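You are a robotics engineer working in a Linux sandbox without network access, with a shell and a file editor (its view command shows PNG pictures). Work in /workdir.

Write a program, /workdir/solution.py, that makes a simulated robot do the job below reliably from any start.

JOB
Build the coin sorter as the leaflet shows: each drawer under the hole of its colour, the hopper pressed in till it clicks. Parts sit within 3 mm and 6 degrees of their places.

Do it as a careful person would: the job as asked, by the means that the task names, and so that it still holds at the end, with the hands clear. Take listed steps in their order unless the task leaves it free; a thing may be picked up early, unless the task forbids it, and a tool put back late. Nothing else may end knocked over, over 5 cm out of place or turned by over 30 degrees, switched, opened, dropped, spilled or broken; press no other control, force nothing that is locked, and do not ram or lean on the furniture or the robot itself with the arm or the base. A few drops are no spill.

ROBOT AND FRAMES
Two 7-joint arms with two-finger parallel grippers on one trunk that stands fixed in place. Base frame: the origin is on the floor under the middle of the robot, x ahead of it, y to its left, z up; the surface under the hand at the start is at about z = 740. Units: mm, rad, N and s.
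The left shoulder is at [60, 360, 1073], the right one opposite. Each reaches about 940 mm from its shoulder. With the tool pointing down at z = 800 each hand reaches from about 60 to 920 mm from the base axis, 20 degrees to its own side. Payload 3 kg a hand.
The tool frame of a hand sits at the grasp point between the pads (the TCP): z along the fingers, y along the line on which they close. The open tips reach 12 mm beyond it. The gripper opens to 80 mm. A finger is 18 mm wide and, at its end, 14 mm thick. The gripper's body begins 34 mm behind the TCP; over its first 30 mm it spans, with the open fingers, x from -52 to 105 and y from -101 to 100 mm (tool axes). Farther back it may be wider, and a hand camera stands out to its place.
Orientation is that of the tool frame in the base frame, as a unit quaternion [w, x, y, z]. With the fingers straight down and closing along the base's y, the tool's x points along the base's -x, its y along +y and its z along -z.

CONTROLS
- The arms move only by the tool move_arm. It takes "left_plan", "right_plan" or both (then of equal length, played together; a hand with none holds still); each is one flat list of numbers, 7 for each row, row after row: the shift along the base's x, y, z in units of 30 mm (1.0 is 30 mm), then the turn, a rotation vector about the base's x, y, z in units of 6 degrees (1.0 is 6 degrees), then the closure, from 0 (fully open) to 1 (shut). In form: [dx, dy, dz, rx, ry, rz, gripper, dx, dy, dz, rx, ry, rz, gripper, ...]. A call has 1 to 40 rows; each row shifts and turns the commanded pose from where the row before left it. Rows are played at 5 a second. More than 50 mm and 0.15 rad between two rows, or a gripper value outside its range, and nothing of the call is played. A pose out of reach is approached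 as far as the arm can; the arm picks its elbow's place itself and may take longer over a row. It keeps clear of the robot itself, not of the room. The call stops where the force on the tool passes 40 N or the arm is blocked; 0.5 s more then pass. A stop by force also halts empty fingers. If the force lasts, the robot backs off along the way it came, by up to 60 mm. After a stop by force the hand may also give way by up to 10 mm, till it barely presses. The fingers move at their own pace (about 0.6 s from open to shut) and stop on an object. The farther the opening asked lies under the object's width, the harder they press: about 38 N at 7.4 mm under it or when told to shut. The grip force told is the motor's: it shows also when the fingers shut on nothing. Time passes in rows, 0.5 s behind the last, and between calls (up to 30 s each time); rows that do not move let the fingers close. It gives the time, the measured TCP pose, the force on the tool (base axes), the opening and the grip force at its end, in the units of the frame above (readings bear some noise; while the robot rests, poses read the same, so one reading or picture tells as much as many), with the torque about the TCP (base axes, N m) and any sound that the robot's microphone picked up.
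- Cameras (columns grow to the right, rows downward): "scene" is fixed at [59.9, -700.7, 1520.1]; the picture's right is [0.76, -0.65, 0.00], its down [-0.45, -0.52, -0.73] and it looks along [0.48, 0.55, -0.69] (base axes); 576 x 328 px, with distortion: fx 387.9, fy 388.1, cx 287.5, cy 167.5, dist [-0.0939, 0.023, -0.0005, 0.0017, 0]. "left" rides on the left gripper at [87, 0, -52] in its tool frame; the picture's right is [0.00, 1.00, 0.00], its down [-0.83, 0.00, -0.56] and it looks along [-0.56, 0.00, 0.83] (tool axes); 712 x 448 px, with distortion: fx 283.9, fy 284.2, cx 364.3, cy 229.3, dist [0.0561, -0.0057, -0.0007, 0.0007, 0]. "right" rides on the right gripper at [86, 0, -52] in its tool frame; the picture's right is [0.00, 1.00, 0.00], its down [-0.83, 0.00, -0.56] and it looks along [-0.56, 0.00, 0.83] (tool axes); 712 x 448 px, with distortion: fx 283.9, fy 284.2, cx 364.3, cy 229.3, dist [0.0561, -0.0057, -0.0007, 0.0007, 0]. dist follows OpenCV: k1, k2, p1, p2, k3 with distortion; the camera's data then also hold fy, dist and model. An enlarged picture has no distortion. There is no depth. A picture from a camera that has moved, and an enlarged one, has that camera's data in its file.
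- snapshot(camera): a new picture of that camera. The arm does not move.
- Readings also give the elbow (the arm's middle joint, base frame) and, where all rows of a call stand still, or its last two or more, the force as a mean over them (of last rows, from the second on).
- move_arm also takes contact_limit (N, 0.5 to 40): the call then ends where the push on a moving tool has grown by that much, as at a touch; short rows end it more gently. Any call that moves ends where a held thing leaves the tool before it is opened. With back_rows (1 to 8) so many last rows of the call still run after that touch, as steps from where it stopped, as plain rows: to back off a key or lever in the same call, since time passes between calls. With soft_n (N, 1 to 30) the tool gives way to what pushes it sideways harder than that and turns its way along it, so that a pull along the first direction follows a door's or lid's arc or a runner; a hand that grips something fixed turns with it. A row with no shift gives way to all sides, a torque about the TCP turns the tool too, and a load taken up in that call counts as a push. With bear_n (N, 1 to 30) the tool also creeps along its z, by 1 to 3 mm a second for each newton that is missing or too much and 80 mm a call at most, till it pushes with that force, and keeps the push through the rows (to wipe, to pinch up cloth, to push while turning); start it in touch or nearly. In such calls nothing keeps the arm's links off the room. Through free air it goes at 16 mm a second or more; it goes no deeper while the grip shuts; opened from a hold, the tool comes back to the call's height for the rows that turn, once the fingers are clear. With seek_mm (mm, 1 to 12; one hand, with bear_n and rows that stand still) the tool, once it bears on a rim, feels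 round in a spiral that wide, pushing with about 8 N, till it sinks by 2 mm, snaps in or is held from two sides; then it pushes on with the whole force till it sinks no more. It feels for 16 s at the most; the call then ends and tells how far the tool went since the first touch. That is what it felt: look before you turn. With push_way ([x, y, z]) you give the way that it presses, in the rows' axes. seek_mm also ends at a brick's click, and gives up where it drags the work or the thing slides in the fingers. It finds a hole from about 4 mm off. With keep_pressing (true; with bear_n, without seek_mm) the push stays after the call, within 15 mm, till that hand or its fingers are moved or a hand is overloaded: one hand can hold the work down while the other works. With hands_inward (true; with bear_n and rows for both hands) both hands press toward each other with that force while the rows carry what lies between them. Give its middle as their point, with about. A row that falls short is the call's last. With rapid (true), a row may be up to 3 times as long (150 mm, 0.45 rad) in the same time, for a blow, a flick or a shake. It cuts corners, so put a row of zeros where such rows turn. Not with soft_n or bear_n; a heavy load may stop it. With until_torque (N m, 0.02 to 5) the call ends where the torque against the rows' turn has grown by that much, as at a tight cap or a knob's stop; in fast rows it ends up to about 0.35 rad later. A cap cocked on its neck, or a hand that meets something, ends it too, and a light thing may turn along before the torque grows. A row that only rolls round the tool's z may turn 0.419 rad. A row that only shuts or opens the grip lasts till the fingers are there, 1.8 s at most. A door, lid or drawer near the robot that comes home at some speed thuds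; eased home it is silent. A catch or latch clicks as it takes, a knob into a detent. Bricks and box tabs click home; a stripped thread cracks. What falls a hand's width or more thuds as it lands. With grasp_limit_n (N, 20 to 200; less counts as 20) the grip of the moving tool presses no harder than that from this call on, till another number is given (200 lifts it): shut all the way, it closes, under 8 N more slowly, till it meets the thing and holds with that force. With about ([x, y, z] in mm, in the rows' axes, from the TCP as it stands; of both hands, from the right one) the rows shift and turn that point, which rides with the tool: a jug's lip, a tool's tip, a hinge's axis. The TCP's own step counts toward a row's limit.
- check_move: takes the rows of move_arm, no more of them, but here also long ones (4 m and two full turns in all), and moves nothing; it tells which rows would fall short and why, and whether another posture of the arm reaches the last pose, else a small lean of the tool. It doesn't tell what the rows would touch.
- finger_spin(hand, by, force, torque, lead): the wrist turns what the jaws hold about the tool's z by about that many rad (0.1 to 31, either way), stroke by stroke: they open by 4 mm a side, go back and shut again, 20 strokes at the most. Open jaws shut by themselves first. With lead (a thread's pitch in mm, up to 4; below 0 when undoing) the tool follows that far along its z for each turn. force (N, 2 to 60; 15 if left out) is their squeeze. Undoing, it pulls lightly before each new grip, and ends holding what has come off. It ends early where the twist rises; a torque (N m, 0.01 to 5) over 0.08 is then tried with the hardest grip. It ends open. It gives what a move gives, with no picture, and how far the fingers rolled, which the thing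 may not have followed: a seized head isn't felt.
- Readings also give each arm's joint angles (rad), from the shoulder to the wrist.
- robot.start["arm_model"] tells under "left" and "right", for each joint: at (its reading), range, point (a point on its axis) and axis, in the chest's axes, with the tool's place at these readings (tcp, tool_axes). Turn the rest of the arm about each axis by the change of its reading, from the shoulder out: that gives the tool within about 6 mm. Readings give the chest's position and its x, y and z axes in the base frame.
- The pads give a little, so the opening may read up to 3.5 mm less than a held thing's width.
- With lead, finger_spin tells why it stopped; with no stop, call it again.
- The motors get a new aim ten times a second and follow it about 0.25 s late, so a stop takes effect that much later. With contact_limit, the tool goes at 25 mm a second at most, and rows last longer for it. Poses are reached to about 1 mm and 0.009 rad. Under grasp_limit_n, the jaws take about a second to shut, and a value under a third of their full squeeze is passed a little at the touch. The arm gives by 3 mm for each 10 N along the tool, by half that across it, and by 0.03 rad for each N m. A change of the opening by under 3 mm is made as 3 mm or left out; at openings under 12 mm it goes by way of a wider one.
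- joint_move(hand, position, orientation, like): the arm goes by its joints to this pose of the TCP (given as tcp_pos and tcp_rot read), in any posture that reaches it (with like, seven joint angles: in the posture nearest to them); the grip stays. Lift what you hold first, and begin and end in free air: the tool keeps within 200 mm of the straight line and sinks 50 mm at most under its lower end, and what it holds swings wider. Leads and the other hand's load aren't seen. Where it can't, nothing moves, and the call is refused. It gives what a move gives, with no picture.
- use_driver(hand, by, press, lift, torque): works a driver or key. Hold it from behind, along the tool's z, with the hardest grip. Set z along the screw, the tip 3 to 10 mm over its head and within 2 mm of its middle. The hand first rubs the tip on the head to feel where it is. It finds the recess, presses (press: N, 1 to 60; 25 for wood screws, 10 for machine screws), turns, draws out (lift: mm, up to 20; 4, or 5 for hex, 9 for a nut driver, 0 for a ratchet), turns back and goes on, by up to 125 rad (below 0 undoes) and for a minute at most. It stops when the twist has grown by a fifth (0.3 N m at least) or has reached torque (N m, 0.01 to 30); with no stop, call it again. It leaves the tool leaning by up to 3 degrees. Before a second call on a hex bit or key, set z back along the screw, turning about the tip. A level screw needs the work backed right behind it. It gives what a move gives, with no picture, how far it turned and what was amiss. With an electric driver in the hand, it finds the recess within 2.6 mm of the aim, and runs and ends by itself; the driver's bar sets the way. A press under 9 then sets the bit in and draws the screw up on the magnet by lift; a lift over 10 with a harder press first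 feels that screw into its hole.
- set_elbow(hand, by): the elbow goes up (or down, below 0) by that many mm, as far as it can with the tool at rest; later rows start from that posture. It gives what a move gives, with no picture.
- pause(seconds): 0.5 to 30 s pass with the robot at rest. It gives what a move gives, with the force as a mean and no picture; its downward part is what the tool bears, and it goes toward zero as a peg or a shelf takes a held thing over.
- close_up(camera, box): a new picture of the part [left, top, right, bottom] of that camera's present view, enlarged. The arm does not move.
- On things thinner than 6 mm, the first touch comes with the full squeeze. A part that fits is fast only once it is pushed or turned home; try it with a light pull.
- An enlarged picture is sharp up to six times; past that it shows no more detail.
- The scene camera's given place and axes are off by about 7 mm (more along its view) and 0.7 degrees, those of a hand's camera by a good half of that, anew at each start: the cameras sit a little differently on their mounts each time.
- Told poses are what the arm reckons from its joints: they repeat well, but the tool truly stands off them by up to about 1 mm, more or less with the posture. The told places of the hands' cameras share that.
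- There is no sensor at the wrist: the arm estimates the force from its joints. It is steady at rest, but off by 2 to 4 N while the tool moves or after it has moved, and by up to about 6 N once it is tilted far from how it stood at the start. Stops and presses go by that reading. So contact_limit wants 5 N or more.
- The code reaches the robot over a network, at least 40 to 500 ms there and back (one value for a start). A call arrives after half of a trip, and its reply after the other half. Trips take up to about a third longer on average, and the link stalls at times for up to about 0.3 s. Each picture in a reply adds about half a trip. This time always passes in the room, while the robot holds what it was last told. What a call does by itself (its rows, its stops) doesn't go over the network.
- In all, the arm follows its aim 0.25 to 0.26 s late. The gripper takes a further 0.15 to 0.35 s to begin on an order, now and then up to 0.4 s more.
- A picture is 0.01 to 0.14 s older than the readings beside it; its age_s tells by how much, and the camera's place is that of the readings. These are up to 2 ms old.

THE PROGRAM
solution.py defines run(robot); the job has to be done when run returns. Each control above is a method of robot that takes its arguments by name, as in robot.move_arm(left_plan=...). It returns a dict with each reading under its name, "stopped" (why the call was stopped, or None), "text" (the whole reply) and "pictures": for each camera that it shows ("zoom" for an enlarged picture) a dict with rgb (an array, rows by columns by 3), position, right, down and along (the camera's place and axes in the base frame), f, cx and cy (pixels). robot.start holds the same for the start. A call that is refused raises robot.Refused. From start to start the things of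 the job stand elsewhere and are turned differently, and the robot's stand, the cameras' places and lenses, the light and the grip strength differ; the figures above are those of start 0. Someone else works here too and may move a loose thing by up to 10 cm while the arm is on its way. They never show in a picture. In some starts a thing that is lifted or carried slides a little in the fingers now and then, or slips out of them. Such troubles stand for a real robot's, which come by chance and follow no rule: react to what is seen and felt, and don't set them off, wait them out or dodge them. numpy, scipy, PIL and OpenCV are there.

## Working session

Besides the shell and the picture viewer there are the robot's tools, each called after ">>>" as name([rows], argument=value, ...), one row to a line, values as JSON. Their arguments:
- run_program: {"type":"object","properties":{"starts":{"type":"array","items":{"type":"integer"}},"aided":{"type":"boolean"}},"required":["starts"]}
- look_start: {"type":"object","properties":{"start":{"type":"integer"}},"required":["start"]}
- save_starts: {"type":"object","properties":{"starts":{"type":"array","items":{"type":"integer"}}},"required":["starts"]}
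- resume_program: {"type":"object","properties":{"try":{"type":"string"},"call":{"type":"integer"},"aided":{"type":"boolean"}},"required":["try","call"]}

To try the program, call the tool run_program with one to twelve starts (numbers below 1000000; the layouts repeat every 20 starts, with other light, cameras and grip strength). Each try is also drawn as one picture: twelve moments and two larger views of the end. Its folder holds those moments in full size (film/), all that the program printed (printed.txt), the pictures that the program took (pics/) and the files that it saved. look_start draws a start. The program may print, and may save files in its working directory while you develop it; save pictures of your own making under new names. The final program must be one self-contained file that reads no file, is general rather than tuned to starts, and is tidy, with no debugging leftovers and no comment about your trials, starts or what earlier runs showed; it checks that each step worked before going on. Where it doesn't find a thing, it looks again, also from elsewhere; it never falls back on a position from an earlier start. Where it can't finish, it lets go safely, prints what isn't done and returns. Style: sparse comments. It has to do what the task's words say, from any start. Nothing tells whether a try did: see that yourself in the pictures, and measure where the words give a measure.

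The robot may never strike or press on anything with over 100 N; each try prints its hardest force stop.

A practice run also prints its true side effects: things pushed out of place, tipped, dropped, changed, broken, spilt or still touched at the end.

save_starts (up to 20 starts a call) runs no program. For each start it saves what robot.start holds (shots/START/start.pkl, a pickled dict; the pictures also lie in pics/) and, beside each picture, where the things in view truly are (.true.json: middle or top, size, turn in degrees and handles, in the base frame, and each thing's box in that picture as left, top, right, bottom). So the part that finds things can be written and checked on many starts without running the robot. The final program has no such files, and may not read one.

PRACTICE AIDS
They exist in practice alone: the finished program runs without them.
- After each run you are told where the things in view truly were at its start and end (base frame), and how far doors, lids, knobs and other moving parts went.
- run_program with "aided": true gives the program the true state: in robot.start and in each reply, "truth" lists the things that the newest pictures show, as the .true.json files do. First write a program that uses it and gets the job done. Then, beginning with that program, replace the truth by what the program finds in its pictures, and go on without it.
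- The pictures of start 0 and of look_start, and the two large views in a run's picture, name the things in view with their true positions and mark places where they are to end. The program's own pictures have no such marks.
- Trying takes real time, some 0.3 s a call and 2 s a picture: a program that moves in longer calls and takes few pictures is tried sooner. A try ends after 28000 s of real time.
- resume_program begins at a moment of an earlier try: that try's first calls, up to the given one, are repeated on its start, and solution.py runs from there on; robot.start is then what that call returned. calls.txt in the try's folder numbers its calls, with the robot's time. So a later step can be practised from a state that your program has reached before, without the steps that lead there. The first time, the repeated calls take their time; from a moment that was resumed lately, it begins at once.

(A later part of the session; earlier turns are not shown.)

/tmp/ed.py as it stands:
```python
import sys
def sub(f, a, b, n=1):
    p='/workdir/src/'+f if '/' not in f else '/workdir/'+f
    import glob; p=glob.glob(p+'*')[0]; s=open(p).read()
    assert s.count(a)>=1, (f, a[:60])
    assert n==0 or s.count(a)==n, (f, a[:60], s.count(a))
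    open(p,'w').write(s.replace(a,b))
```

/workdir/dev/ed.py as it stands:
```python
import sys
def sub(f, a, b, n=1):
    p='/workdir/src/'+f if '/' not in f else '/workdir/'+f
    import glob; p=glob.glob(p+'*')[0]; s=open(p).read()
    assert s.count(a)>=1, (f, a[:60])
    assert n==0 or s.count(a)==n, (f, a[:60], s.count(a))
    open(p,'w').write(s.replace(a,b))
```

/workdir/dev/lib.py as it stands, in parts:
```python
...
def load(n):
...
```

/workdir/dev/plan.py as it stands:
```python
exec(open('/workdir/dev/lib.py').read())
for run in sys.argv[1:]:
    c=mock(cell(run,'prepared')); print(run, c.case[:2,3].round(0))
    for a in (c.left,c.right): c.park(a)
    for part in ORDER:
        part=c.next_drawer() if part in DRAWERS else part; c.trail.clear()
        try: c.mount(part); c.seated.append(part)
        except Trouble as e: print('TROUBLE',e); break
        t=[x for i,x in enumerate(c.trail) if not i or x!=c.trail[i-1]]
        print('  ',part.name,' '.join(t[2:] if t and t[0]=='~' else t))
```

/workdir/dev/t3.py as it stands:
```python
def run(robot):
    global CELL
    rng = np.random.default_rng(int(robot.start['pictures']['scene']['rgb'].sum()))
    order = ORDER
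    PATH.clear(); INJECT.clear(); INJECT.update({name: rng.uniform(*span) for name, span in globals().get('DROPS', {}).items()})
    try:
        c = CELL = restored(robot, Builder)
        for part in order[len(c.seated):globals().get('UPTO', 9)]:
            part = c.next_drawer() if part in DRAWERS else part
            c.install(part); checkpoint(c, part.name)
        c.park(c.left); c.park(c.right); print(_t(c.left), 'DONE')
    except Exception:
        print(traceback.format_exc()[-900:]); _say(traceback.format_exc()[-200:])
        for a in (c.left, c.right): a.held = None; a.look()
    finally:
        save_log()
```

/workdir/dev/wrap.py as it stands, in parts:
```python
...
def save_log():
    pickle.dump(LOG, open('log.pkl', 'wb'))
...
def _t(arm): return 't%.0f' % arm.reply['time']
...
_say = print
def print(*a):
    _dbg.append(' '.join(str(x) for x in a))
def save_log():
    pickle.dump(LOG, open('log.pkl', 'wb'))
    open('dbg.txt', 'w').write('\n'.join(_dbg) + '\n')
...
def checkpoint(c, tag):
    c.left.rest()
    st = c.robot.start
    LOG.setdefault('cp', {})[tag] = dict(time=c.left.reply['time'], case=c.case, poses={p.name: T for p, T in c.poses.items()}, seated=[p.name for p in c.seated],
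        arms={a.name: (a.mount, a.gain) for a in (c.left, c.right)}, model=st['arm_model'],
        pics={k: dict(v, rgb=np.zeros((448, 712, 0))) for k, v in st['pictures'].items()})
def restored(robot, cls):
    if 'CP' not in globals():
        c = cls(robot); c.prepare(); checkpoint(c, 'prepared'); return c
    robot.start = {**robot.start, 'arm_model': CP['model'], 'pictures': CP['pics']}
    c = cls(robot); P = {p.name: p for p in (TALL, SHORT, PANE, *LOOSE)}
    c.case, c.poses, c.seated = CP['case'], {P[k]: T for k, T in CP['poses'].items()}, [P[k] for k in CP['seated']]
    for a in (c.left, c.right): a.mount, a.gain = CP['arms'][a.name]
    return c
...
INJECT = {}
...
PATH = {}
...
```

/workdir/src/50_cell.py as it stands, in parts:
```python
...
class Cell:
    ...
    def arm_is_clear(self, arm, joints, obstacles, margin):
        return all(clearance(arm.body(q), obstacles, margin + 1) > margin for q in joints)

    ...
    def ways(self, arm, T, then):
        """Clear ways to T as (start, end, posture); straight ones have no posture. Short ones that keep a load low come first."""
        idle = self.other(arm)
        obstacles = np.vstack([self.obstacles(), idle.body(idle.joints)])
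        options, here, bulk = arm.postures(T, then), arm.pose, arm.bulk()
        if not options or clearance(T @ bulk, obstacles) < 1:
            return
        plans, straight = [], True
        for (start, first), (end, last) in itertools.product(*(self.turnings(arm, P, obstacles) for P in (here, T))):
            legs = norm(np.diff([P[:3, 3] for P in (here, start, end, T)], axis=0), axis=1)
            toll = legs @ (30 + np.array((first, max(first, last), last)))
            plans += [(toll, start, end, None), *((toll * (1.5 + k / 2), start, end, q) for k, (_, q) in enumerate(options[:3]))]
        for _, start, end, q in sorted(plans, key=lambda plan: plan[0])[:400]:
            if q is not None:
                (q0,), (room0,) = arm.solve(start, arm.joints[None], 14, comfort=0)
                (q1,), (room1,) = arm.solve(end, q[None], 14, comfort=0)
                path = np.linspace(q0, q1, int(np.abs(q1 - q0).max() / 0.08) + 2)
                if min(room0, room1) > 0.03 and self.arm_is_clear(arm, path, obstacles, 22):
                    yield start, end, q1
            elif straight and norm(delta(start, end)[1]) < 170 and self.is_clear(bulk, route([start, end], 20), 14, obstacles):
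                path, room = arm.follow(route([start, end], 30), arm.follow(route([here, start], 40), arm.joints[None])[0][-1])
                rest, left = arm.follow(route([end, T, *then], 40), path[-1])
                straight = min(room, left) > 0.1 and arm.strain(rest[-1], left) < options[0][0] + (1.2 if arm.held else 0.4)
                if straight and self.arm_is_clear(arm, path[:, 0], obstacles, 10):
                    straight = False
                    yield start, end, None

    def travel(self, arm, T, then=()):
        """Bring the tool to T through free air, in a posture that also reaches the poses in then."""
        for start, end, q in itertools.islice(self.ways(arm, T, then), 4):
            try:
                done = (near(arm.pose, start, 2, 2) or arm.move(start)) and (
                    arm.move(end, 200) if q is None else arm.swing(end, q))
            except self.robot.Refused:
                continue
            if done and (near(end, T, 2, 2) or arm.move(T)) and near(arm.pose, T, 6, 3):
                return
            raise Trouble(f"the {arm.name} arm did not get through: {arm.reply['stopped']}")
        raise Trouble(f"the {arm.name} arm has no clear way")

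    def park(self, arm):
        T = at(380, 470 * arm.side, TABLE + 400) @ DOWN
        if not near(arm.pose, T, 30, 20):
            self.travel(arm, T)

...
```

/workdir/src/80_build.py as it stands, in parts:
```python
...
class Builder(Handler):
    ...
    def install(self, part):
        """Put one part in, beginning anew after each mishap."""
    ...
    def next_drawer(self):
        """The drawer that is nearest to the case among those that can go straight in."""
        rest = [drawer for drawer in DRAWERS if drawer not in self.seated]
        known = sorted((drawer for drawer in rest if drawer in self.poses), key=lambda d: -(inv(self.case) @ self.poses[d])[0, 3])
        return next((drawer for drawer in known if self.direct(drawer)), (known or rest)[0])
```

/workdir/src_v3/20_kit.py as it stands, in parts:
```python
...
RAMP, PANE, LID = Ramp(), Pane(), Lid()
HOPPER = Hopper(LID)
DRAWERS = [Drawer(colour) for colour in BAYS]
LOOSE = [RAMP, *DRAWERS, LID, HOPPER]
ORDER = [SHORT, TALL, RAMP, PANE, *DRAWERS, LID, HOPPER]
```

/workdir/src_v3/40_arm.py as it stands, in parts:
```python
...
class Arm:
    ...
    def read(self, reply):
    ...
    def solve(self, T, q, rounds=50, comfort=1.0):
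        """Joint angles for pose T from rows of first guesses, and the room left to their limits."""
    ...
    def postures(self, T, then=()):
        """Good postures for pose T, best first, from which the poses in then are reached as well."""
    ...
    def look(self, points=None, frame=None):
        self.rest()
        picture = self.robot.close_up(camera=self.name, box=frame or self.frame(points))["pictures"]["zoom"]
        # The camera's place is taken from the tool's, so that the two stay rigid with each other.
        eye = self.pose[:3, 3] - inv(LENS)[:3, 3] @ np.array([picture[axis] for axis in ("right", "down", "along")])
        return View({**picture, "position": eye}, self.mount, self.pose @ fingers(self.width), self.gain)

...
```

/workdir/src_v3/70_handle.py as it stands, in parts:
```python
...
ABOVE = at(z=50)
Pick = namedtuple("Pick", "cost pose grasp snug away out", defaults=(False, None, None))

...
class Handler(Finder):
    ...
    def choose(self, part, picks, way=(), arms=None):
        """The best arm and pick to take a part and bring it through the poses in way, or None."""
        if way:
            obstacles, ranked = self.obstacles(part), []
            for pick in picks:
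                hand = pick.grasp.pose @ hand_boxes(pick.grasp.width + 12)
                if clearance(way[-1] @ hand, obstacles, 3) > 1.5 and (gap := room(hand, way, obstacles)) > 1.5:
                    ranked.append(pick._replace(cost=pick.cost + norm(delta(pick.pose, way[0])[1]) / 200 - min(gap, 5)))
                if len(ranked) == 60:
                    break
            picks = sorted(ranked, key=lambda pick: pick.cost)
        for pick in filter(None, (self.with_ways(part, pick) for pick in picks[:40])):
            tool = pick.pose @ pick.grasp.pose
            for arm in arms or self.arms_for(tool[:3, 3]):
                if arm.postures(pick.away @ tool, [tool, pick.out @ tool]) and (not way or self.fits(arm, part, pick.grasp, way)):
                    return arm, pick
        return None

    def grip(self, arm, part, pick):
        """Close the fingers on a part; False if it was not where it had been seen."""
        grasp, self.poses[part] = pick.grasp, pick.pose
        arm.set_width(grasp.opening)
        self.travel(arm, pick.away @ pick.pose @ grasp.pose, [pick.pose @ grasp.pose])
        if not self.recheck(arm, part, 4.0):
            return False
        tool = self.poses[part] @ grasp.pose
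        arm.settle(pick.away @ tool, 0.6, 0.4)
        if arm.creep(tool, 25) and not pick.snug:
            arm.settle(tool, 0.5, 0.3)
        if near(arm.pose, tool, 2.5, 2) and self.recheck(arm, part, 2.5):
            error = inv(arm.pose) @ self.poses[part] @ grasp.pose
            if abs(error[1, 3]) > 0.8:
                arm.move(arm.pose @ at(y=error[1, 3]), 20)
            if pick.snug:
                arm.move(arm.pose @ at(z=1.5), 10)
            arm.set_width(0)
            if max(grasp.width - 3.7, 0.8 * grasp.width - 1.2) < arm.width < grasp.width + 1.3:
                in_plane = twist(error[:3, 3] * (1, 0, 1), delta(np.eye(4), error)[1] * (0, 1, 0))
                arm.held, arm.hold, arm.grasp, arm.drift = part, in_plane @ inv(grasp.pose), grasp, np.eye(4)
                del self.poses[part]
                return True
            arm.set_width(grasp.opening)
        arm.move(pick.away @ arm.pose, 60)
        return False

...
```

```bash
cd /workdir && cat > /tmp/e.py <<'EOF'
exec(open('/workdir/dev/ed.py').read())
sub('50','''        for _, start, end, q in sorted(plans, key=lambda plan: plan[0])[:400]:
            if q is not None:
                (q0,), (room0,) = arm.solve(start, arm.joints[None], 14, comfort=0)
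                (q1,), (room1,) = arm.solve(end, q[None], 14, comfort=0)
                path = np.linspace(q0, q1, int(np.abs(q1 - q0).max() / 0.08) + 2)
                if min(room0, room1) > 0.03 and self.arm_is_clear(arm, path, obstacles, 22):
                    yield start, end, q1
''','''        for _, start, end, q in sorted(plans, key=lambda plan: plan[0]):
            if q is not None:
                (q0,), (room0,) = arm.solve(start, arm.joints[None], 14, comfort=0)
                (q1,), (room1,) = arm.solve(end, q[None], 14, comfort=0)
                path = np.linspace(q0, q1, int(np.abs(q1 - q0).max() / 0.08) + 2)
                if min(room0, room1) > 0.03 and self.arm_is_clear(arm, [*path[2::5], *path], obstacles, 22):
                    yield start, end, q1
''')
sub('70','''Pick = namedtuple("Pick", "cost pose grasp snug away out", defaults=(False, None, None))''','''Pick = namedtuple("Pick", "cost pose grasp snug away out onward", defaults=(False, None, None, ()))''')
sub('70','''                    return arm, pick
''','''                    onward = [T @ pick.grasp.pose for T in (pick.out @ pick.pose, *way)]
                    return arm, pick._replace(onward=onward if arm.postures(pick.away @ tool, [tool, *onward]) else ())
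''')
sub('70','''[pick.pose @ grasp.pose])
        if not self.recheck''','''[pick.pose @ grasp.pose, *pick.onward])
        if not self.recheck''')
EOF
python3 /tmp/e.py; python3 - <<'EOF'
import glob,pickle,re
L={}
for f in sorted(glob.glob('/workdir/runs/0[23]*/log.pkl')):
    r=f.split('/')[-2]; n=int(r.split('start')[1])%20
    try:
        cp=pickle.load(open(f,'rb')).get('cp',{}).get('prepared')
    except Exception as e: continue
    if cp and len(cp['poses'])==9: L[n]=r
print(sorted(L)); open('/workdir/dev/layouts','w').write(' '.join(L[k] for k in sorted(L))); print(L)
EOF
time python3 dev/plan.py 031_start69 031_start27
```

```text
[0, 2, 3, 4, 5, 6, 7, 8, 9, 10, 12, 13, 15, 16, 17, 19]
{0: '029_start20', 3: '029_start23', 5: '032_start105', 2: '032_start102', 8: '032_start108', 16: '026_start36', 9: '031_start69', 13: '027_start53', 6: '031_start66', 12: '033_start112', 7: '031_start27', 15: '031_start35', 19: '031_start39', 4: '032_start104', 10: '032_start110', 17: '033_start117'}
031_start69 [547. -50.]
   short divider -38,164,14 -38,164,41 ~ -138,164,91 ~ -153,-29,90 -53,-29,40 12,-29,40 12,-29,-10
   tall divider 46,164,41 -53,164,91 ~ -103,29,106 -53,29,56 12,29,56 12,29,-9
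   ramp -99,295,38 -89,264,39 -89,264,14 -89,264,-10 -89,264,12 -89,264,39 -161,3,34 -61,3,119 12,3,117 12,0,68 12,0,37
   pane 65,-262,14 65,-262,41 ~ -34,-262,66 -56,0,73 -56,0,118 -16,0,116 -16,0,31
   yellow drawer -130,22,37 -180,21,37 -143,240,39 -143,240,14 -143,240,-10 ~ -132,125,10 -132,125,38 -110,0,47 -60,0,22 -57,0,0 -34,0,0 4,0,0
   red drawer -143,240,12 -143,240,39 -110,-59,46 -60,-59,21 -57,-59,0 -34,-59,0 4,-59,0
   green drawer -177,-90,10 -177,-90,37 -167,-263,39 -167,-263,14 -167,-263,-10 -167,-263,12 -167,-263,39 -110,59,47 -60,59,22 -57,59,0 -34,59,0 4,59,0
   lid -26,-240,30 -76,-240,55 -178,14,54 -128,14,139 ~ -77,-13,186 ~ -127,-13,236 ~ -123,-2,208 -73,-1,123 12,-1,121 12,-1,106
   hopper -156,-196,9 -156,-196,37 -166,59,40 -66,59,125 12,59,123 12,59,109
031_start27 [ 747. -149.]
   short divider -38,164,14 -38,164,41 -138,164,91 ~ -103,-29,125 -53,-29,40 12,-29,40 12,-29,-9
   tall divider 46,164,41 -3,164,126 ~ -103,29,81 -53,29,56 12,29,56 12,29,-9
   ramp -161,242,38 -111,3,34 -61,3,119 12,3,117 12,0,68 12,0,37
   pane 65,-262,41 ~ -34,-261,41 -106,0,33 -56,0,118 -16,0,116 -16,0,31
   red drawer -160,0,38 -110,-59,46 -60,-59,21 -57,-59,0 -34,-59,0 4,-59,0
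   yellow drawer -106,85,39 -156,85,39 -119,240,39 -119,240,14 -119,240,-10 ~ -119,240,12 -119,240,39 -110,0,46 -60,0,21 -57,0,0 -34,0,0 4,0,0
   green drawer -182,-82,38 -182,-82,123 ~ -110,59,72 -60,59,22 -57,59,0 -34,59,0 4,59,0
   lid -159,-293,38 -173,-1,38 -73,-2,123 12,-2,121 12,-2,106
   hopper -193,-198,11 -193,-198,39 -166,59,40 -66,59,125 12,59,123 12,59,109
real	0m22.191s
user	0m22.237s
sys	0m0.043s
```

```bash
cd /workdir && L=($(cat dev/layouts)); (python3 dev/plan.py ${L[@]:0:8} > /tmp/p1.txt 2>&1 &  python3 dev/plan.py ${L[@]:8:8} > /tmp/p2.txt 2>&1; wait); cat /tmp/p1.txt /tmp/p2.txt > /tmp/p.txt; python3 - <<'EOF'
import re
for l in open('/tmp/p.txt'):
    if not l.startswith('  '): print('\n'+l.strip(), end=': '); continue
    zs=[int(x) for x in re.findall(r',(-?\d+)(?= |$)', l)]
    print(l.split()[0][:3], max(zs or [0]), 'SHORT'*('SHORT' in l), end=' | ')
EOF
```

```text
029_start20 [ 597. -149.]: sho 125  | tal 126  | ram 119  | pan 118  | red 46  | yel 47  | gre 47  | lid 123  | hop 125  | 
032_start102 [647. -49.]: sho 91  | tal 106  | ram 119  | pan 118  | yel 47  | red 46  | gre 47  | lid 123  | hop 125  | 
029_start23 [697. -49.]: sho 91  | tal 106  | ram 119  | pan 118  | red 46  | yel 64  | gre 118  | lid 123  | hop 125  | 
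032_start104 [647. -99.]: sho 124  | tal 126  | ram 119  | pan 118  | gre 64  | red 46  | yel 46  | lid 123  | hop 125  | 
032_start105 [546. -99.]: sho 125  | tal 105  | ram 119  | pan 118  | red 46  | yel 47  | gre 46  | lid 173  | hop 125  | 
031_start66 [747. -99.]: sho 125  | tal 126  | ram 119  | pan 118  | gre 47  | red 47  | yel 47  | lid 123  | hop 125  | 
031_start27 [ 747. -149.]: sho 125  | tal 126  | ram 119  | pan 118  | red 46  | yel 46  | gre 123  | lid 123  | hop 125  | 
032_start108 [648.   1.]: sho 91  | tal 91  | ram 119  | pan 118  | red 47  | yel 47  | gre 46  | lid 123  | hop 125  | 
031_start69 [547. -50.]: sho 91  | tal 106  | ram 119  | pan 118  | yel 47  | red 46  | gre 47  | lid 236  | hop 125  | 
032_start110 [697. -49.]: sho 91  | tal 106  | ram 119  | pan 118  | gre 89  | yel 47  | red 124  | lid 123  | hop 125  | 
033_start112 [546. -99.]: sho 91  | tal 106  | ram 119  | pan 118  | gre 107  | yel 47  | red 47  | lid 173  | hop 125  | 
027_start53 [ 647. -150.]: sho 126  | tal 126  | ram 119  | pan 118  | yel 46  | red 47  | gre 46  | lid 123  | hop 125  | 
031_start35 [ 647. -149.]: sho 125  | tal 126  | ram 119  | pan 118  | yel 46  | gre 47  | red 47  | lid 123  | hop 125  | 
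026_start36 [ 597. -148.]: sho 126  | tal 126  | ram 119  | pan 118  | red 64  | gre 46  | yel 46  | lid 123  | hop 125  | 
033_start117 [747. -99.]: sho 126  | tal 126  | ram 119  | pan 118  | yel 72  | red 46  | gre 46  | lid 123  | hop 125  | 
031_start39 [697.   1.]: sho 91  | tal 106  | ram 119  | pan 118  | yel 46  | gre 46  | red 46  | lid 123  | hop 125  | 
```

```bash
cd /workdir && ./mk dev/t3.py
```

```text
(no output)
```

>>> run_program(starts=[121,131,134,138,129,127])

```text
start 121: the program ran to its end; ended at 664 s after 516 calls; force stops 0; side effects: none; picture: runs/034_start121/film.png
truly, at the start (base frame, mm): tall divider middle [793.0, 116.0, 792.0], turned -90.0 degrees; short divider middle [708.0, 116.0, 784.0], turned -90.0 degrees; coin ramp middle [594.0, 147.0, 762.0], turned -16.0 degrees; front pane middle [813.0, -311.0, 786.0], turned -90.0 degrees; yellow coin drawer middle [604.0, 39.0, 761.0], turned -16.0 degrees; red coin drawer middle [585.0, -49.0, 761.0], turned -90.0 degrees; green coin drawer middle [585.0, -129.0, 761.0], turned -90.0 degrees; sorter lid middle [704.0, -311.0, 782.0], turned -90.0 degrees; coin hopper middle [560.0, -204.0, 762.0], turned -180.0 degrees; sorter kit board middle [688.0, -49.0, 753.0], turned -90.0 degrees; sorter case middle [747.0, -49.0, 806.0], turned -90.0 degrees
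truly, at the end (base frame, mm): tall divider middle [760.0, -18.0, 791.0], turned -1.0 degrees; short divider middle [760.0, -78.0, 783.0], turned -1.0 degrees; coin ramp middle [760.0, -50.0, 825.0], turned -90.0 degrees; front pane middle [731.0, -49.0, 826.0], turned -90.0 degrees; yellow coin drawer middle [750.0, -48.0, 771.0], turned -90.0 degrees; red coin drawer middle [750.0, -107.0, 771.0], turned -90.0 degrees; green coin drawer middle [750.0, 12.0, 771.0], turned -90.0 degrees; sorter lid middle [758.0, -48.0, 890.0], turned -90.0 degrees; coin hopper middle [760.0, 12.0, 880.0], turned -173.0 degrees

start 131: the program ran to its end; ended at 647 s after 508 calls; force stops 0; side effects: none; picture: runs/034_start131/film.png
truly, at the start (base frame, mm): tall divider middle [693.0, 166.0, 792.0], turned -90.0 degrees; short divider middle [608.0, 166.0, 784.0], turned -90.0 degrees; coin ramp middle [517.0, 209.0, 763.0], turned 92.0 degrees; front pane middle [713.0, -261.0, 786.0], turned -90.0 degrees; yellow coin drawer middle [484.0, 81.0, 761.0], turned -90.0 degrees; red coin drawer middle [484.0, 1.0, 761.0], turned -90.0 degrees; green coin drawer middle [531.0, -107.0, 761.0], turned -114.0 degrees; sorter lid middle [614.0, -280.0, 782.0], turned 94.0 degrees; coin hopper middle [468.0, -240.0, 762.0], turned -142.0 degrees; sorter case middle [647.0, 1.0, 806.0], turned -90.0 degrees; sorter kit board middle [588.0, 1.0, 753.0], turned -90.0 degrees; sorter leaflet middle [904.0, 110.0, 873.0], turned -91.0 degrees
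truly, at the end (base frame, mm): tall divider middle [660.0, 31.0, 791.0], turned 0.0 degrees; short divider middle [661.0, -29.0, 783.0], turned 0.0 degrees; coin ramp middle [660.0, -1.0, 825.0], turned -90.0 degrees; front pane middle [632.0, 1.0, 826.0], turned -90.0 degrees; yellow coin drawer middle [650.0, 2.0, 771.0], turned -90.0 degrees; red coin drawer middle [651.0, -58.0, 771.0], turned -90.0 degrees; green coin drawer middle [651.0, 61.0, 771.0], turned -90.0 degrees; sorter lid middle [659.0, 1.0, 890.0], turned -90.0 degrees; coin hopper middle [660.0, 61.0, 880.0], turned -141.0 degrees

start 134: the program ran to its end; ended at 966 s after 658 calls; force stops 0; side effects: none; picture: runs/034_start134/film.png
truly, at the start (base frame, mm): tall divider middle [693.0, 116.0, 792.0], turned -90.0 degrees; short divider middle [608.0, 116.0, 784.0], turned -90.0 degrees; coin ramp middle [674.0, 247.0, 754.0], turned 64.0 degrees; front pane middle [713.0, -311.0, 786.0], turned -90.0 degrees; yellow coin drawer middle [530.0, 57.0, 761.0], turned 73.0 degrees; red coin drawer middle [522.0, -73.0, 761.0], turned 96.0 degrees; green coin drawer middle [426.0, -137.0, 760.0], turned -148.0 degrees; sorter lid middle [586.0, -329.0, 781.0], turned -6.0 degrees; coin hopper middle [486.0, -232.0, 762.0], turned 14.0 degrees; sorter case middle [647.0, -49.0, 806.0], turned -90.0 degrees; sorter kit board middle [588.0, -49.0, 753.0], turned -90.0 degrees
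truly, at the end (base frame, mm): tall divider middle [660.0, -19.0, 791.0], turned -1.0 degrees; short divider middle [661.0, -78.0, 783.0], turned -1.0 degrees; coin ramp middle [660.0, -51.0, 825.0], turned -90.0 degrees; front pane middle [631.0, -49.0, 826.0], turned -90.0 degrees; yellow coin drawer middle [651.0, -49.0, 771.0], turned -90.0 degrees; red coin drawer middle [650.0, -108.0, 771.0], turned -90.0 degrees; green coin drawer middle [650.0, 11.0, 771.0], turned -90.0 degrees; sorter lid middle [659.0, -48.0, 890.0], turned -90.0 degrees; coin hopper middle [660.0, 12.0, 880.0], turned 13.0 degrees

start 138: the program ran to its end; ended at 678 s after 527 calls; force stops 0; side effects: none; picture: runs/034_start138/film.png
truly, at the start (base frame, mm): tall divider middle [643.0, 166.0, 792.0], turned -90.0 degrees; short divider middle [558.0, 166.0, 784.0], turned -90.0 degrees; coin ramp middle [438.0, 182.0, 761.0], turned 9.0 degrees; front pane middle [663.0, -261.0, 786.0], turned -90.0 degrees; yellow coin drawer middle [434.0, 81.0, 761.0], turned -90.0 degrees; red coin drawer middle [434.0, 1.0, 761.0], turned -90.0 degrees; green coin drawer middle [381.0, -81.0, 761.0], turned 104.0 degrees; sorter lid middle [551.0, -281.0, 782.0], turned 75.0 degrees; coin hopper middle [426.0, -270.0, 762.0], turned -139.0 degrees; sorter case middle [597.0, 1.0, 806.0], turned -90.0 degrees; sorter kit board middle [538.0, 1.0, 753.0], turned -90.0 degrees
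truly, at the end (base frame, mm): tall divider middle [610.0, 32.0, 791.0], turned -1.0 degrees; short divider middle [611.0, -28.0, 783.0], turned -1.0 degrees; coin ramp middle [610.0, 0.0, 825.0], turned -90.0 degrees; front pane middle [581.0, 2.0, 826.0], turned -90.0 degrees; yellow coin drawer middle [601.0, 3.0, 771.0], turned -90.0 degrees; red coin drawer middle [601.0, -57.0, 771.0], turned -90.0 degrees; green coin drawer middle [601.0, 61.0, 771.0], turned -90.0 degrees; sorter lid middle [608.0, 2.0, 890.0], turned -90.0 degrees; coin hopper middle [610.0, 62.0, 880.0], turned -129.0 degrees

start 129: the program ran to its end; ended at 860 s after 664 calls; force stops 0; side effects: none; picture: runs/034_start129/film.png
truly, at the start (base frame, mm): tall divider middle [593.0, 116.0, 792.0], turned -90.0 degrees; short divider middle [508.0, 116.0, 784.0], turned -90.0 degrees; coin ramp middle [448.0, 248.0, 759.0], turned 5.0 degrees; front pane middle [613.0, -311.0, 786.0], turned -90.0 degrees; yellow coin drawer middle [413.0, 76.0, 761.0], turned -74.0 degrees; red coin drawer middle [417.0, -26.0, 761.0], turned 176.0 degrees; green coin drawer middle [371.0, -141.0, 761.0], turned 75.0 degrees; sorter lid middle [520.0, -289.0, 782.0], turned 89.0 degrees; coin hopper middle [390.0, -246.0, 762.0], turned -119.0 degrees; sorter case middle [547.0, -49.0, 806.0], turned -90.0 degrees; sorter kit board middle [488.0, -49.0, 753.0], turned -90.0 degrees
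truly, at the end (base frame, mm): tall divider middle [561.0, -18.0, 791.0], turned 0.0 degrees; short divider middle [561.0, -77.0, 783.0], turned 0.0 degrees; coin ramp middle [561.0, -50.0, 825.0], turned -90.0 degrees; front pane middle [532.0, -47.0, 826.0], turned -90.0 degrees; yellow coin drawer middle [551.0, -47.0, 771.0], turned -90.0 degrees; red coin drawer middle [551.0, -106.0, 771.0], turned -90.0 degrees; green coin drawer middle [551.0, 12.0, 771.0], turned -90.0 degrees; sorter lid middle [560.0, -48.0, 890.0], turned -90.0 degrees; coin hopper middle [561.0, 12.0, 880.0], turned -112.0 degrees

start 127: the program ran to its end; ended at 887 s after 564 calls; force stops 0; side effects: none; picture: runs/034_start127/film.png
truly, at the start (base frame, mm): tall divider middle [793.0, 16.0, 792.0], turned -90.0 degrees; short divider middle [708.0, 16.0, 784.0], turned -90.0 degrees; coin ramp middle [585.0, 94.0, 760.0], turned -34.0 degrees; front pane middle [813.0, -411.0, 786.0], turned -90.0 degrees; yellow coin drawer middle [640.0, -64.0, 761.0], turned 24.0 degrees; red coin drawer middle [584.0, -149.0, 761.0], turned -90.0 degrees; green coin drawer middle [562.0, -233.0, 761.0], turned -55.0 degrees; sorter lid middle [585.0, -444.0, 776.0], turned 9.0 degrees; coin hopper middle [553.0, -347.0, 762.0], turned 8.0 degrees; sorter case middle [747.0, -149.0, 806.0], turned -90.0 degrees; sorter kit board middle [688.0, -149.0, 753.0], turned -90.0 degrees
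truly, at the end (base frame, mm): tall divider middle [760.0, -119.0, 791.0], turned -1.0 degrees; short divider middle [760.0, -178.0, 783.0], turned 0.0 degrees; coin ramp middle [760.0, -151.0, 825.0], turned -90.0 degrees; front pane middle [731.0, -149.0, 826.0], turned -90.0 degrees; yellow coin drawer middle [750.0, -149.0, 771.0], turned -90.0 degrees; red coin drawer middle [750.0, -207.0, 771.0], turned -90.0 degrees; green coin drawer middle [751.0, -89.0, 771.0], turned -90.0 degrees; sorter lid middle [758.0, -149.0, 890.0], turned -90.0 degrees; coin hopper middle [760.0, -89.0, 880.0], turned 3.0 degrees
```

```bash
cd /workdir; ./evs 034 14; ./dbg 034_start121 200 | grep -E "^path|gauge" | cut -c1-230 | head -50
```

```text
== 034_start121
t661 DONE
== 034_start127
t426 recheck red drawer False 0.23 v 57
t426 grip red drawer right False 23.7 [-42 0 20 -53 0 172]   
t465 grip red drawer right True 7.0 [-42 0 23 -53 0 172]   
t544 grip yellow drawer left True 53.6 [0 -16 21 0 0 90]   
t565 LAID [-113 240 -10 0 0 0]
t595 grip yellow drawer left True 7.0 [-42 0 23 -53 0 172]   
t670 grip green drawer right True 7.4 [-42 0 20 -53 0 172]   
t741 grip lid right True 5.9 [2 -4 27 0 0 -90]   
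t814 grip hopper right True 53.3 [0 0 26 0 0 -90]   
t883 DONE
t883 DONE
== 034_start129
t594 recheck green drawer False 0.09 v 94
t594 grip green drawer right False 23.9 [-42 0 23 -53 0 172]   
t624 grip green drawer right True 7.2 [-42 0 20 -53 0 172]   
t683 grip lid right True 5.7 [2 -4 27 0 0 -90]   
t709 ! right  F [-0.5 0.3 1.4] [561.1 -51.1 892.9]
t721 MISHAP the right arm has no clear way v 115
t721 MISHAP the right arm has no clear way v 118
t721 MISHAP the right arm has no clear way v 121
t721 MISHAP the right arm has no clear way v 124
t800 grip hopper right True 52.4 [0 0 26 0 0 -90]   
t857 DONE
t857 DONE
== 034_start131
t644 DONE
== 034_start134
t268 MISHAP the ramp slipped out of the hand v 38
 mo ramp [-17,285,-4],[-0,0,1] 0.93 v39
t308 grip ramp left True 2.2 [-52 -17 17 0 0 0]   
t381 grip pane right True 2.6 [0 0 -11 0 0 0]   
t461 grip red drawer right True 53.0 [-15 0 21 0 0 -180]   
t462 ! right  LEFT [0.5 -1.3 -1.3] [529.5 -7
t435 MISHAP the red drawer slipped out of the hand v 63
t501 grip yellow drawer left True 53.0 [-15 0 21 0 0 -180]   
t518 LAID [-113 240 -10 0 0 -0]
t554 grip red drawer right True 53.6 [0 -16 21 0 0 90]   
t571 LAID [-41 288 -10 0 0 -45]
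t593 recheck yellow drawer False 0.4 v 79
t593 grip yellow drawer left False 23.8 [-42 0 23 -53 0 172]   
t627 grip yellow drawer left True 7.3 [-42 0 23 -53 0 172]   
t963 DONE
== 034_start138
t411 recheck red drawer False 0.21 v 66
t411 grip red drawer right False 24.4 [-42 0 23 -53 0 172]   
t441 grip red drawer right True 7.2 [-42 0 23 -48 0 173]   
t459 ! right  F [-1 -0.1 1.2] [562.8 -57.9 779.9]
t495 grip green drawer right True 7.2 [-42 0 20 -53 0 172]   
t553 grip lid right True 5.8 [2 -4 27 0 0 -90]   
t616 grip hopper right True 52.5 [0 0 26 0 0 -90]   
t675 DONE
t675 DONE
t108 gauge short divider 2 off [-65.4 -0.2 49.2 -0.2 -0.6 -0.1] dr [0.6 0 0.4] hold [-0.2 0.9 0.3] sc 0.88 v 18
t118 gauge short divider 2 off [-1.4 0.2 48.2 0 -0.4 -0.] dr [0.3 0.3 0.3] hold [-1.3 1.1 0.8] sc 0.82 v 20
path short divider -38,166,14 -38,166,42 -89,165,126 -123,186,46 -103,-29,125 -53,-29,40 12,-30,40 12,-31,-9
t176 gauge tall divider 2 off [-64.2 0.2 64.2 -0.1 0.3 -0.] dr [0.8 0.5 0.3] hold [-0.5 1.6 0.1] sc 0.9 v 28
t186 gauge tall divider 2 off [-1.3 1.5 65.2 -0.2 -0.5 0.2] dr [0.8 0.6 0.2] hold [-0.8 1.4 0.3] sc 0.89 v 30
t199 gauge tall divider 2 off [-0.3 0.2 -0.5 -0.1 0 0.1] dr [0.9 0.8 0.6] hold [-0.9 1.4 0.3] sc 0.77 v 32
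path tall divider 46,165,14 46,165,40 -54,166,126 -102,215,50 -103,30,107 -53,29,55 11,30,56 12,29,-10
t244 gauge ramp 1 off [-72.2 2.6 80.6 -0.3 0 0.] dr [1.5 0.1 0.] hold [0 0.3 -0.1] sc 0.96 v 39
t252 gauge ramp 1 off [-0.2 3.2 78.2 0.3 -0.2 -0.] dr [0.8 0.5 0.3] hold [0 0.3 -0.2] sc 0.95 v 40
t259 gauge ramp 1 off [0.1 -0.5 28.1 -0.2 0.1 0.1] dr [0.8 0.3 0.4] hold [0 0.3 -0.2] sc 0.97 v 41
t267 gauge ramp 1 off [-0.7 -1.1 -1.2 -0.3 -0.1 -0.4] dr [0.7 0.5 0.5] hold [0 0.3 -0.1] sc 0.96 v 42
path ramp -153,197,8 -152,197,37 -111,3,35 -62,4,119 12,3,117 12,0,67 11,-1,38
t310 gauge pane 2 off [-39.4 1.3 85.7 0.5 -0.2 0.2] dr [0.3 0.8 1.1] hold [0.3 1.4 -0.5] sc 0.83 v 48
t318 gauge pane 2 off [-0.1 -0.6 83.9 -0.2 0.3 -0.3] dr [0.4 1 0.9] hold [0.3 1.4 -0.5] sc 0.8 v 50
t332 gauge pane 2 off [-0.2 0.6 1 -0.2 -0.1 -0.1] dr [0.2 1.8 1.1] hold [0.3 1.4 -0.5] sc 0.9 v 52
path pane 65,-263,13 65,-263,41 -35,-263,92 -56,0,74 -56,0,118 -17,-2,115 -16,-1,32
t382 gauge yellow drawer 1 off [-65.2 0.5 22.1 0.3 1.8 0.2] dr [0.5 -0.1 0.7] hold [0 -0.3 -2.] sc 0.72 v 59
t385 gauge yellow drawer 1 off [-66.7 0.1 22.3 0.1 0 -0.2] dr [0.7 0.2 0.6] hold [0.1 -0.4 -1.8] sc 0.83 v 60
path yellow drawer -143,89,11 -142,90,39 -111,0,46 -60,0,22 -59,0,-1 -35,0,-1 3,0,-1
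t443 gauge red drawer 1 off [-64.8 1.4 23.3 -0.3 0.7 0.1] dr [0.8 0.6 1.3] hold [-0.4 0 -0.6] sc 0.98 v 68
path red drawer -162,0,11 -161,1,38 -111,-60,47 -61,-59,22 -60,-59,-1 -36,-60,-1 3,-60,-1
t501 gauge green drawer 1 off [-65.4 1.3 23.7 0.2 0 0.2] dr [-0.3 0.9 1.4] hold [-0.4 -0.2 -0.3] sc 0.97 v 76
path green drawer -161,-80,11 -162,-80,38 -110,59,47 -62,59,22 -58,59,-1 -35,59,-1 6,58,-1
t561 gauge lid 1 off [-83.9 -0.4 15 0.2 0.2 -0.1] dr [2.1 -0.4 -0.3] hold [0.1 0.6 -0.4] sc 0.98 v 84
t570 gauge lid 1 off [0.3 -0.9 13.9 0 0.3 0.5] dr [2.1 -0.4 -0.3] hold [0.1 0.6 -0.4] sc 0.99 v 85
t576 gauge lid 1 off [0.4 -0.2 0.6 0.6 -0.2 -0.2] dr [2.1 -0.4 -0.3] hold [0.1 0.6 -0.4] sc 0.99 v 86
path lid -44,-265,21 -43,-264,48 -94,-264,48 -173,-1,39 -74,-2,123 10,-2,122 11,-2,108
t614 gauge hopper 1 off [-79.6 -0.6 19 0 0.1 0.1] dr [0.7 -0.1 0.7] hold [-0.7 0 -0.3] sc 0.87 v 93
t623 gauge hopper 1 off [-1.2 0.9 16.9 0.2 0.2 -0.1] dr [0.6 -0.3 1.] hold [-0.7 0 -0.3] sc 0.87 v 94
t629 gauge hopper 1 off [0.1 0.2 1.6 0.3 0.2 0.] dr [0 -0.4 1.] hold [-0.7 0 -0.3] sc 0.91 v 95
path hopper -188,-155,11 -187,-155,39 -168,61,41 -67,59,125 11,62,124 13,60,108
```

```bash
cd /workdir && ./dbg 034_start129 300 | awk '/t683/{f=1} f' | head -36; for r in 127 138 134; do ./dbg 034_start$r 300 | grep -B2 -A3 "recheck.*False" | cut -c1-120; done
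```

```text
t683 grip lid right True 5.7 [2 -4 27 0 0 -90.] [0 0 50.] [0 0 50.] 
t695 gauge lid 1 off [-87.1 -0.2 16.1 -0.1 -0.2 -0.1] dr [-1.2 -0.3 -0.2] hold [0.2 0.1 -0.1] sc 0.99 v 109
t703 gauge lid 1 off [0.2 -0.8 14.4 0 0.4 -0.1] dr [-1.2 -0.6 -0.2] hold [0.2 0.1 -0.1] sc 1.0 v 110
t709 ! right stopped in row 7 (right hand) F [-0.5 0.3 1.4] [561.1 -51.1 892.9]
t711 gauge lid 1 off [0.4 0.2 0.4 -0.1 0.1 -0.1] dr [-1.2 -0.6 -0.2] hold [0.2 0.1 -0.1] sc 0.99 v 111
t720 INSPECT lid True 0.93 [-0.4 -0.6 0.5 0.2 -0.2 0.2] v 112
path lid -28,-239,22 -27,-239,50 -28,-238,135 -173,-2,173 -74,-2,124 14,-2,122 14,-1,108
located hopper [-156.2 -196.5 -9.7 -0.1 0.2 -3.2] 0.98 v 115
t721 MISHAP the right arm has no clear way v 115
located hopper [-156.3 -196.4 -9.6 0 0.1 -0.1] 0.97 v 118
t721 MISHAP the right arm has no clear way v 118
located hopper [-156.3 -196.5 -9.8 0 0.1 2.] 0.97 v 121
t721 MISHAP the right arm has no clear way v 121
located hopper [-156.3 -196.6 -9.5 0.1 0 -2.8] 0.97 v 124
t721 MISHAP the right arm has no clear way v 124
located hopper [-156.2 -196.3 -9.7 0.1 0.1 -6.8] 0.96 v 127
t791 recheck hopper True 1.0 v 128
t798 recheck hopper True 0.99 v 129
t800 grip hopper right True 52.4 [0 0 26 0 0 -90.] [0 0 50.] [0 0 50.] 
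t807 gauge hopper 1 off [-80.7 0.3 17.9 0.1 -0.3 -0.3] dr [-1 -0.1 -0.2] hold [0.7 0.5 -0.3] sc 0.95 v 130
t816 gauge hopper 1 off [-0.2 -0.8 15.4 -0.6 0 0.2] dr [-1.4 -0.9 -1.1] hold [0.7 0.5 -0.3] sc 0.91 v 131
t822 gauge hopper 1 off [-0.3 -0.2 2.6 0.2 0.4 0.3] dr [-2.1 -1 0.1] hold [0.7 0.5 -0.3] sc 0.89 v 132
t844 ! right None {'heard': 'snap'} [-1.9 -2.4 22.8] [560.9 12.9 906.1]
t856 INSPECT hopper True 0.96 [0.1 0.7 0.6 -0.1 -0.2 0.] v 133
path hopper -156,-198,11 -156,-197,39 -168,61,41 -67,59,126 14,60,124 15,61,110
t857 DONE
path pane 68,-262,15 67,-262,43 -33,-262,44 -106,0,33 -56,0,119 -15,0,117 -15,0,32
located red drawer [-153.1 0.4 -9.1 0.1 -0.2 0.1] 1.0 v 56
t426 recheck red drawer False 0.23 v 57
t426 grip red drawer right False 23.7 [-42 0 20 -53 0 172.] [0 0 50.] [0 0 50.] 
located red drawer [-82.8 3.7 -9.5 0.2 -0.2 1.2] 0.99 v 61
t449 recheck red drawer True 0.99 v 62
path yellow drawer -160,80,12 -160,80,38 -111,0,47 -62,0,22 -58,0,0 -35,0,0 4,0,-1
located red drawer [-153.2 -1.1 -10.3 0 -0.2 0.1] 0.86 v 65
t411 recheck red drawer False 0.21 v 66
t411 grip red drawer right False 24.4 [-42 0 23 -53 0 172.] [0 0 50.] [0 0 50.] 
located red drawer [-88.5 -56.5 -10.4 -0.1 -0.1 5.6] 0.92 v 70
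t429 recheck red drawer True 0.99 v 71
t571 LAID [-41 288 -10 0 0 -45.]
located yellow drawer [-112.5 239.9 -10.9 0.1 -0.3 -0.1] 0.91 v 78
t593 recheck yellow drawer False 0.4 v 79
t593 grip yellow drawer left False 23.8 [-42 0 23 -53 0 172.] [0 0 50.] [0 0 50.] 
located yellow drawer [-164 280.2 -11.2 -0.1 -0.4 -0.8] 0.99 v 83
t616 recheck yellow drawer True 0.99 v 84
```

```bash
cd /workdir && cat > /tmp/e.py <<'EOF'
exec(open('/workdir/dev/ed.py').read())
sub('50','''    def travel(self, arm, T, then=()):
        """Bring the tool to T through free air, in a posture that also reaches the poses in then."""
        for start, end, q in itertools.islice(self.ways(arm, T, then), 4):
''','''    def travel(self, arm, T, then=(), later=()):
        """Bring the tool to T through free air, in a posture that also reaches the poses in then and, if it can, in later."""
        ways = itertools.chain(self.ways(arm, T, [*then, *later]) if later else (), self.ways(arm, T, then))
        for start, end, q in itertools.islice(ways, 4):
''')
sub('70','''                    onward = [T @ pick.grasp.pose for T in (pick.out @ pick.pose, *way)]
                    return arm, pick._replace(onward=onward if arm.postures(pick.away @ tool, [tool, *onward]) else ())
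''','''                    return arm, pick._replace(onward=[T @ pick.grasp.pose for T in (pick.out @ pick.pose, *way)])
''')
sub('70','''[pick.pose @ grasp.pose, *pick.onward])''','''[pick.pose @ grasp.pose], pick.onward)''')
EOF
python3 /tmp/e.py
cat > dev/t4.py <<'EOF'
def run(robot):
    global CELL
    rng = np.random.default_rng(int(robot.start['pictures']['scene']['rgb'].sum()))
    PATH.clear(); INJECT.clear(); INJECT.update({name: rng.uniform(*span) for name, span in globals().get('DROPS', {}).items()})
    try:
        c = CELL = restored(robot, Builder); failed = []
        for part in ORDER[len(c.seated):globals().get('UPTO', 9)]:
            if part in DRAWERS:
                c.seated += failed; part = c.next_drawer(); c.seated = [p for p in c.seated if p not in failed]
            try:
                c.install(part); checkpoint(c, part.name)
            except Trouble as e:
                print(_t(c.left), 'FAILED', part.name, e); failed.append(part); c.poses.pop(part, None)
                if part in LOOSE: LOOSE.remove(part)
                if len(failed) > 2 or part is LID: break
        c.park(c.left); c.park(c.right); print(_t(c.left), 'DONE', [p.name for p in failed])
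    except Exception:
        print(traceback.format_exc()[-900:]); _say(traceback.format_exc()[-200:])
        for a in (c.left, c.right): a.held = None; a.look()
    finally:
        LOOSE[:] = [RAMP, *DRAWERS, LID, HOPPER]
        save_log()
EOF
cat > /tmp/cfg.py <<'EOF'
DROPS = {'red drawer': (15, 280), 'green drawer': (15, 280), 'yellow drawer': (15, 280), 'lid': (15, 600), 'hopper': (15, 600), 'ramp': (15, 500)}
EOF
./mk /tmp/cfg.py dev/t4.py
```

```text
(no output)
```

>>> run_program(starts=[140,142,145,146])

```text
start 140: the program ran to its end; ended at 1194 s after 749 calls; force stops 0; side effects: none; picture: runs/035_start140/film.png
truly, at the start (base frame, mm): tall divider middle [643.0, 16.0, 792.0], turned -90.0 degrees; short divider middle [558.0, 16.0, 784.0], turned -90.0 degrees; coin ramp middle [459.0, 195.0, 760.0], turned 169.0 degrees; front pane middle [663.0, -411.0, 786.0], turned -90.0 degrees; yellow coin drawer middle [489.0, -46.0, 761.0], turned 65.0 degrees; red coin drawer middle [462.0, -151.0, 761.0], turned -105.0 degrees; green coin drawer middle [383.0, -268.0, 761.0], turned -45.0 degrees; sorter lid middle [554.0, -411.0, 782.0], turned -90.0 degrees; coin hopper middle [405.0, -400.0, 762.0], turned 157.0 degrees; sorter case middle [597.0, -149.0, 806.0], turned -90.0 degrees; sorter kit board middle [538.0, -149.0, 753.0], turned -90.0 degrees
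truly, at the end (base frame, mm): tall divider middle [611.0, -119.0, 791.0], turned -1.0 degrees; short divider middle [611.0, -179.0, 783.0], turned -1.0 degrees; coin ramp middle [611.0, -151.0, 825.0], turned -90.0 degrees; front pane middle [582.0, -150.0, 826.0], turned -90.0 degrees; yellow coin drawer middle [601.0, -150.0, 771.0], turned -90.0 degrees; red coin drawer middle [601.0, -208.0, 771.0], turned -90.0 degrees; green coin drawer middle [601.0, -89.0, 771.0], turned -90.0 degrees; sorter lid middle [609.0, -150.0, 890.0], turned -90.0 degrees; coin hopper middle [610.0, -90.0, 880.0], turned 103.0 degrees

start 142: the program ran to its end; ended at 3588 s after 2682 calls; force stops 23, the hardest at 40 N; side effects: sorter green on the floor; picture: runs/035_start142/film.png
truly, at the start (base frame, mm): tall divider middle [693.0, 116.0, 792.0], turned -90.0 degrees; short divider middle [608.0, 116.0, 784.0], turned -90.0 degrees; coin ramp middle [567.0, 277.0, 754.0], turned -61.0 degrees; front pane middle [713.0, -311.0, 786.0], turned -90.0 degrees; yellow coin drawer middle [484.0, 31.0, 761.0], turned -90.0 degrees; red coin drawer middle [485.0, -49.0, 761.0], turned -90.0 degrees; green coin drawer middle [444.0, -176.0, 761.0], turned 58.0 degrees; sorter lid middle [604.0, -311.0, 782.0], turned -90.0 degrees; coin hopper middle [464.0, -275.0, 762.0], turned -5.0 degrees; sorter case middle [647.0, -49.0, 806.0], turned -90.0 degrees; sorter kit board middle [588.0, -49.0, 753.0], turned -90.0 degrees; sorter leaflet middle [923.0, -83.0, 873.0], turned -84.0 degrees
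truly, at the end (base frame, mm): tall divider middle [660.0, -18.0, 791.0], turned -1.0 degrees; short divider middle [660.0, -78.0, 783.0], turned -1.0 degrees; coin ramp middle [660.0, -51.0, 825.0], turned -90.0 degrees; front pane middle [631.0, -49.0, 826.0], turned -90.0 degrees; yellow coin drawer middle [649.0, -49.0, 771.0], turned -90.0 degrees; red coin drawer middle [651.0, -107.0, 771.0], turned -90.0 degrees; green coin drawer middle [246.0, -199.0, 14.0], turned -20.0 degrees; sorter lid middle [659.0, -49.0, 890.0], turned -90.0 degrees; coin hopper middle [529.0, -15.0, 762.0], turned -158.0 degrees

start 145: the program ran to its end; ended at 1548 s after 1009 calls; force stops 0; side effects: none; picture: runs/035_start145/film.png
truly, at the start (base frame, mm): tall divider middle [593.0, 66.0, 792.0], turned -90.0 degrees; short divider middle [508.0, 66.0, 784.0], turned -90.0 degrees; coin ramp middle [342.0, 157.0, 754.0], turned 80.0 degrees; front pane middle [613.0, -361.0, 786.0], turned -90.0 degrees; yellow coin drawer middle [440.0, -9.0, 761.0], turned 111.0 degrees; red coin drawer middle [384.0, -99.0, 761.0], turned -90.0 degrees; green coin drawer middle [369.0, -182.0, 761.0], turned -174.0 degrees; sorter lid middle [503.0, -361.0, 782.0], turned -90.0 degrees; coin hopper middle [358.0, -275.0, 762.0], turned 78.0 degrees; sorter case middle [547.0, -99.0, 806.0], turned -90.0 degrees; sorter leaflet middle [778.0, -33.0, 873.0], turned -87.0 degrees; sorter kit board middle [488.0, -99.0, 753.0], turned -90.0 degrees
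truly, at the end (base frame, mm): tall divider middle [560.0, -69.0, 791.0], turned -1.0 degrees; short divider middle [560.0, -129.0, 783.0], turned -1.0 degrees; coin ramp middle [560.0, -101.0, 825.0], turned -90.0 degrees; front pane middle [662.0, -366.0, 746.0], turned -92.0 degrees; yellow coin drawer middle [550.0, -98.0, 771.0], turned -90.0 degrees; red coin drawer middle [550.0, -159.0, 771.0], turned -90.0 degrees; green coin drawer middle [551.0, -40.0, 771.0], turned -90.0 degrees; sorter lid middle [559.0, -99.0, 890.0], turned -90.0 degrees; coin hopper middle [561.0, -39.0, 880.0], turned 74.0 degrees

start 146: the program ran to its end; ended at 2188 s after 1480 calls; force stops 1, the hardest at 42 N; side effects: none; picture: runs/035_start146/film.png
truly, at the start (base frame, mm): tall divider middle [793.0, 66.0, 792.0], turned -90.0 degrees; short divider middle [708.0, 66.0, 784.0], turned -90.0 degrees; coin ramp middle [665.0, 150.0, 760.0], turned 93.0 degrees; front pane middle [813.0, -361.0, 786.0], turned -90.0 degrees; yellow coin drawer middle [585.0, -19.0, 761.0], turned -90.0 degrees; red coin drawer middle [585.0, -99.0, 761.0], turned -90.0 degrees; green coin drawer middle [585.0, -179.0, 761.0], turned -90.0 degrees; sorter lid middle [751.0, -382.0, 780.0], turned 80.0 degrees; coin hopper middle [542.0, -307.0, 762.0], turned 48.0 degrees; sorter case middle [747.0, -99.0, 806.0], turned -90.0 degrees; sorter kit board middle [688.0, -99.0, 753.0], turned -90.0 degrees; sorter leaflet middle [971.0, -60.0, 873.0], turned -93.0 degrees
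truly, at the end (base frame, mm): tall divider middle [813.0, -256.0, 799.0], turned -1.0 degrees; short divider middle [814.0, -315.0, 789.0], turned -1.0 degrees; coin ramp middle [811.0, -289.0, 832.0], turned -88.0 degrees; front pane middle [782.0, -288.0, 832.0], turned -90.0 degrees; yellow coin drawer middle [731.0, -289.0, 766.0], turned -82.0 degrees; red coin drawer middle [755.0, -344.0, 772.0], turned -87.0 degrees; green coin drawer middle [705.0, -235.0, 763.0], turned -85.0 degrees; sorter lid middle [805.0, -290.0, 897.0], turned -89.0 degrees; coin hopper middle [656.0, -267.0, 762.0], turned 51.0 degrees
```

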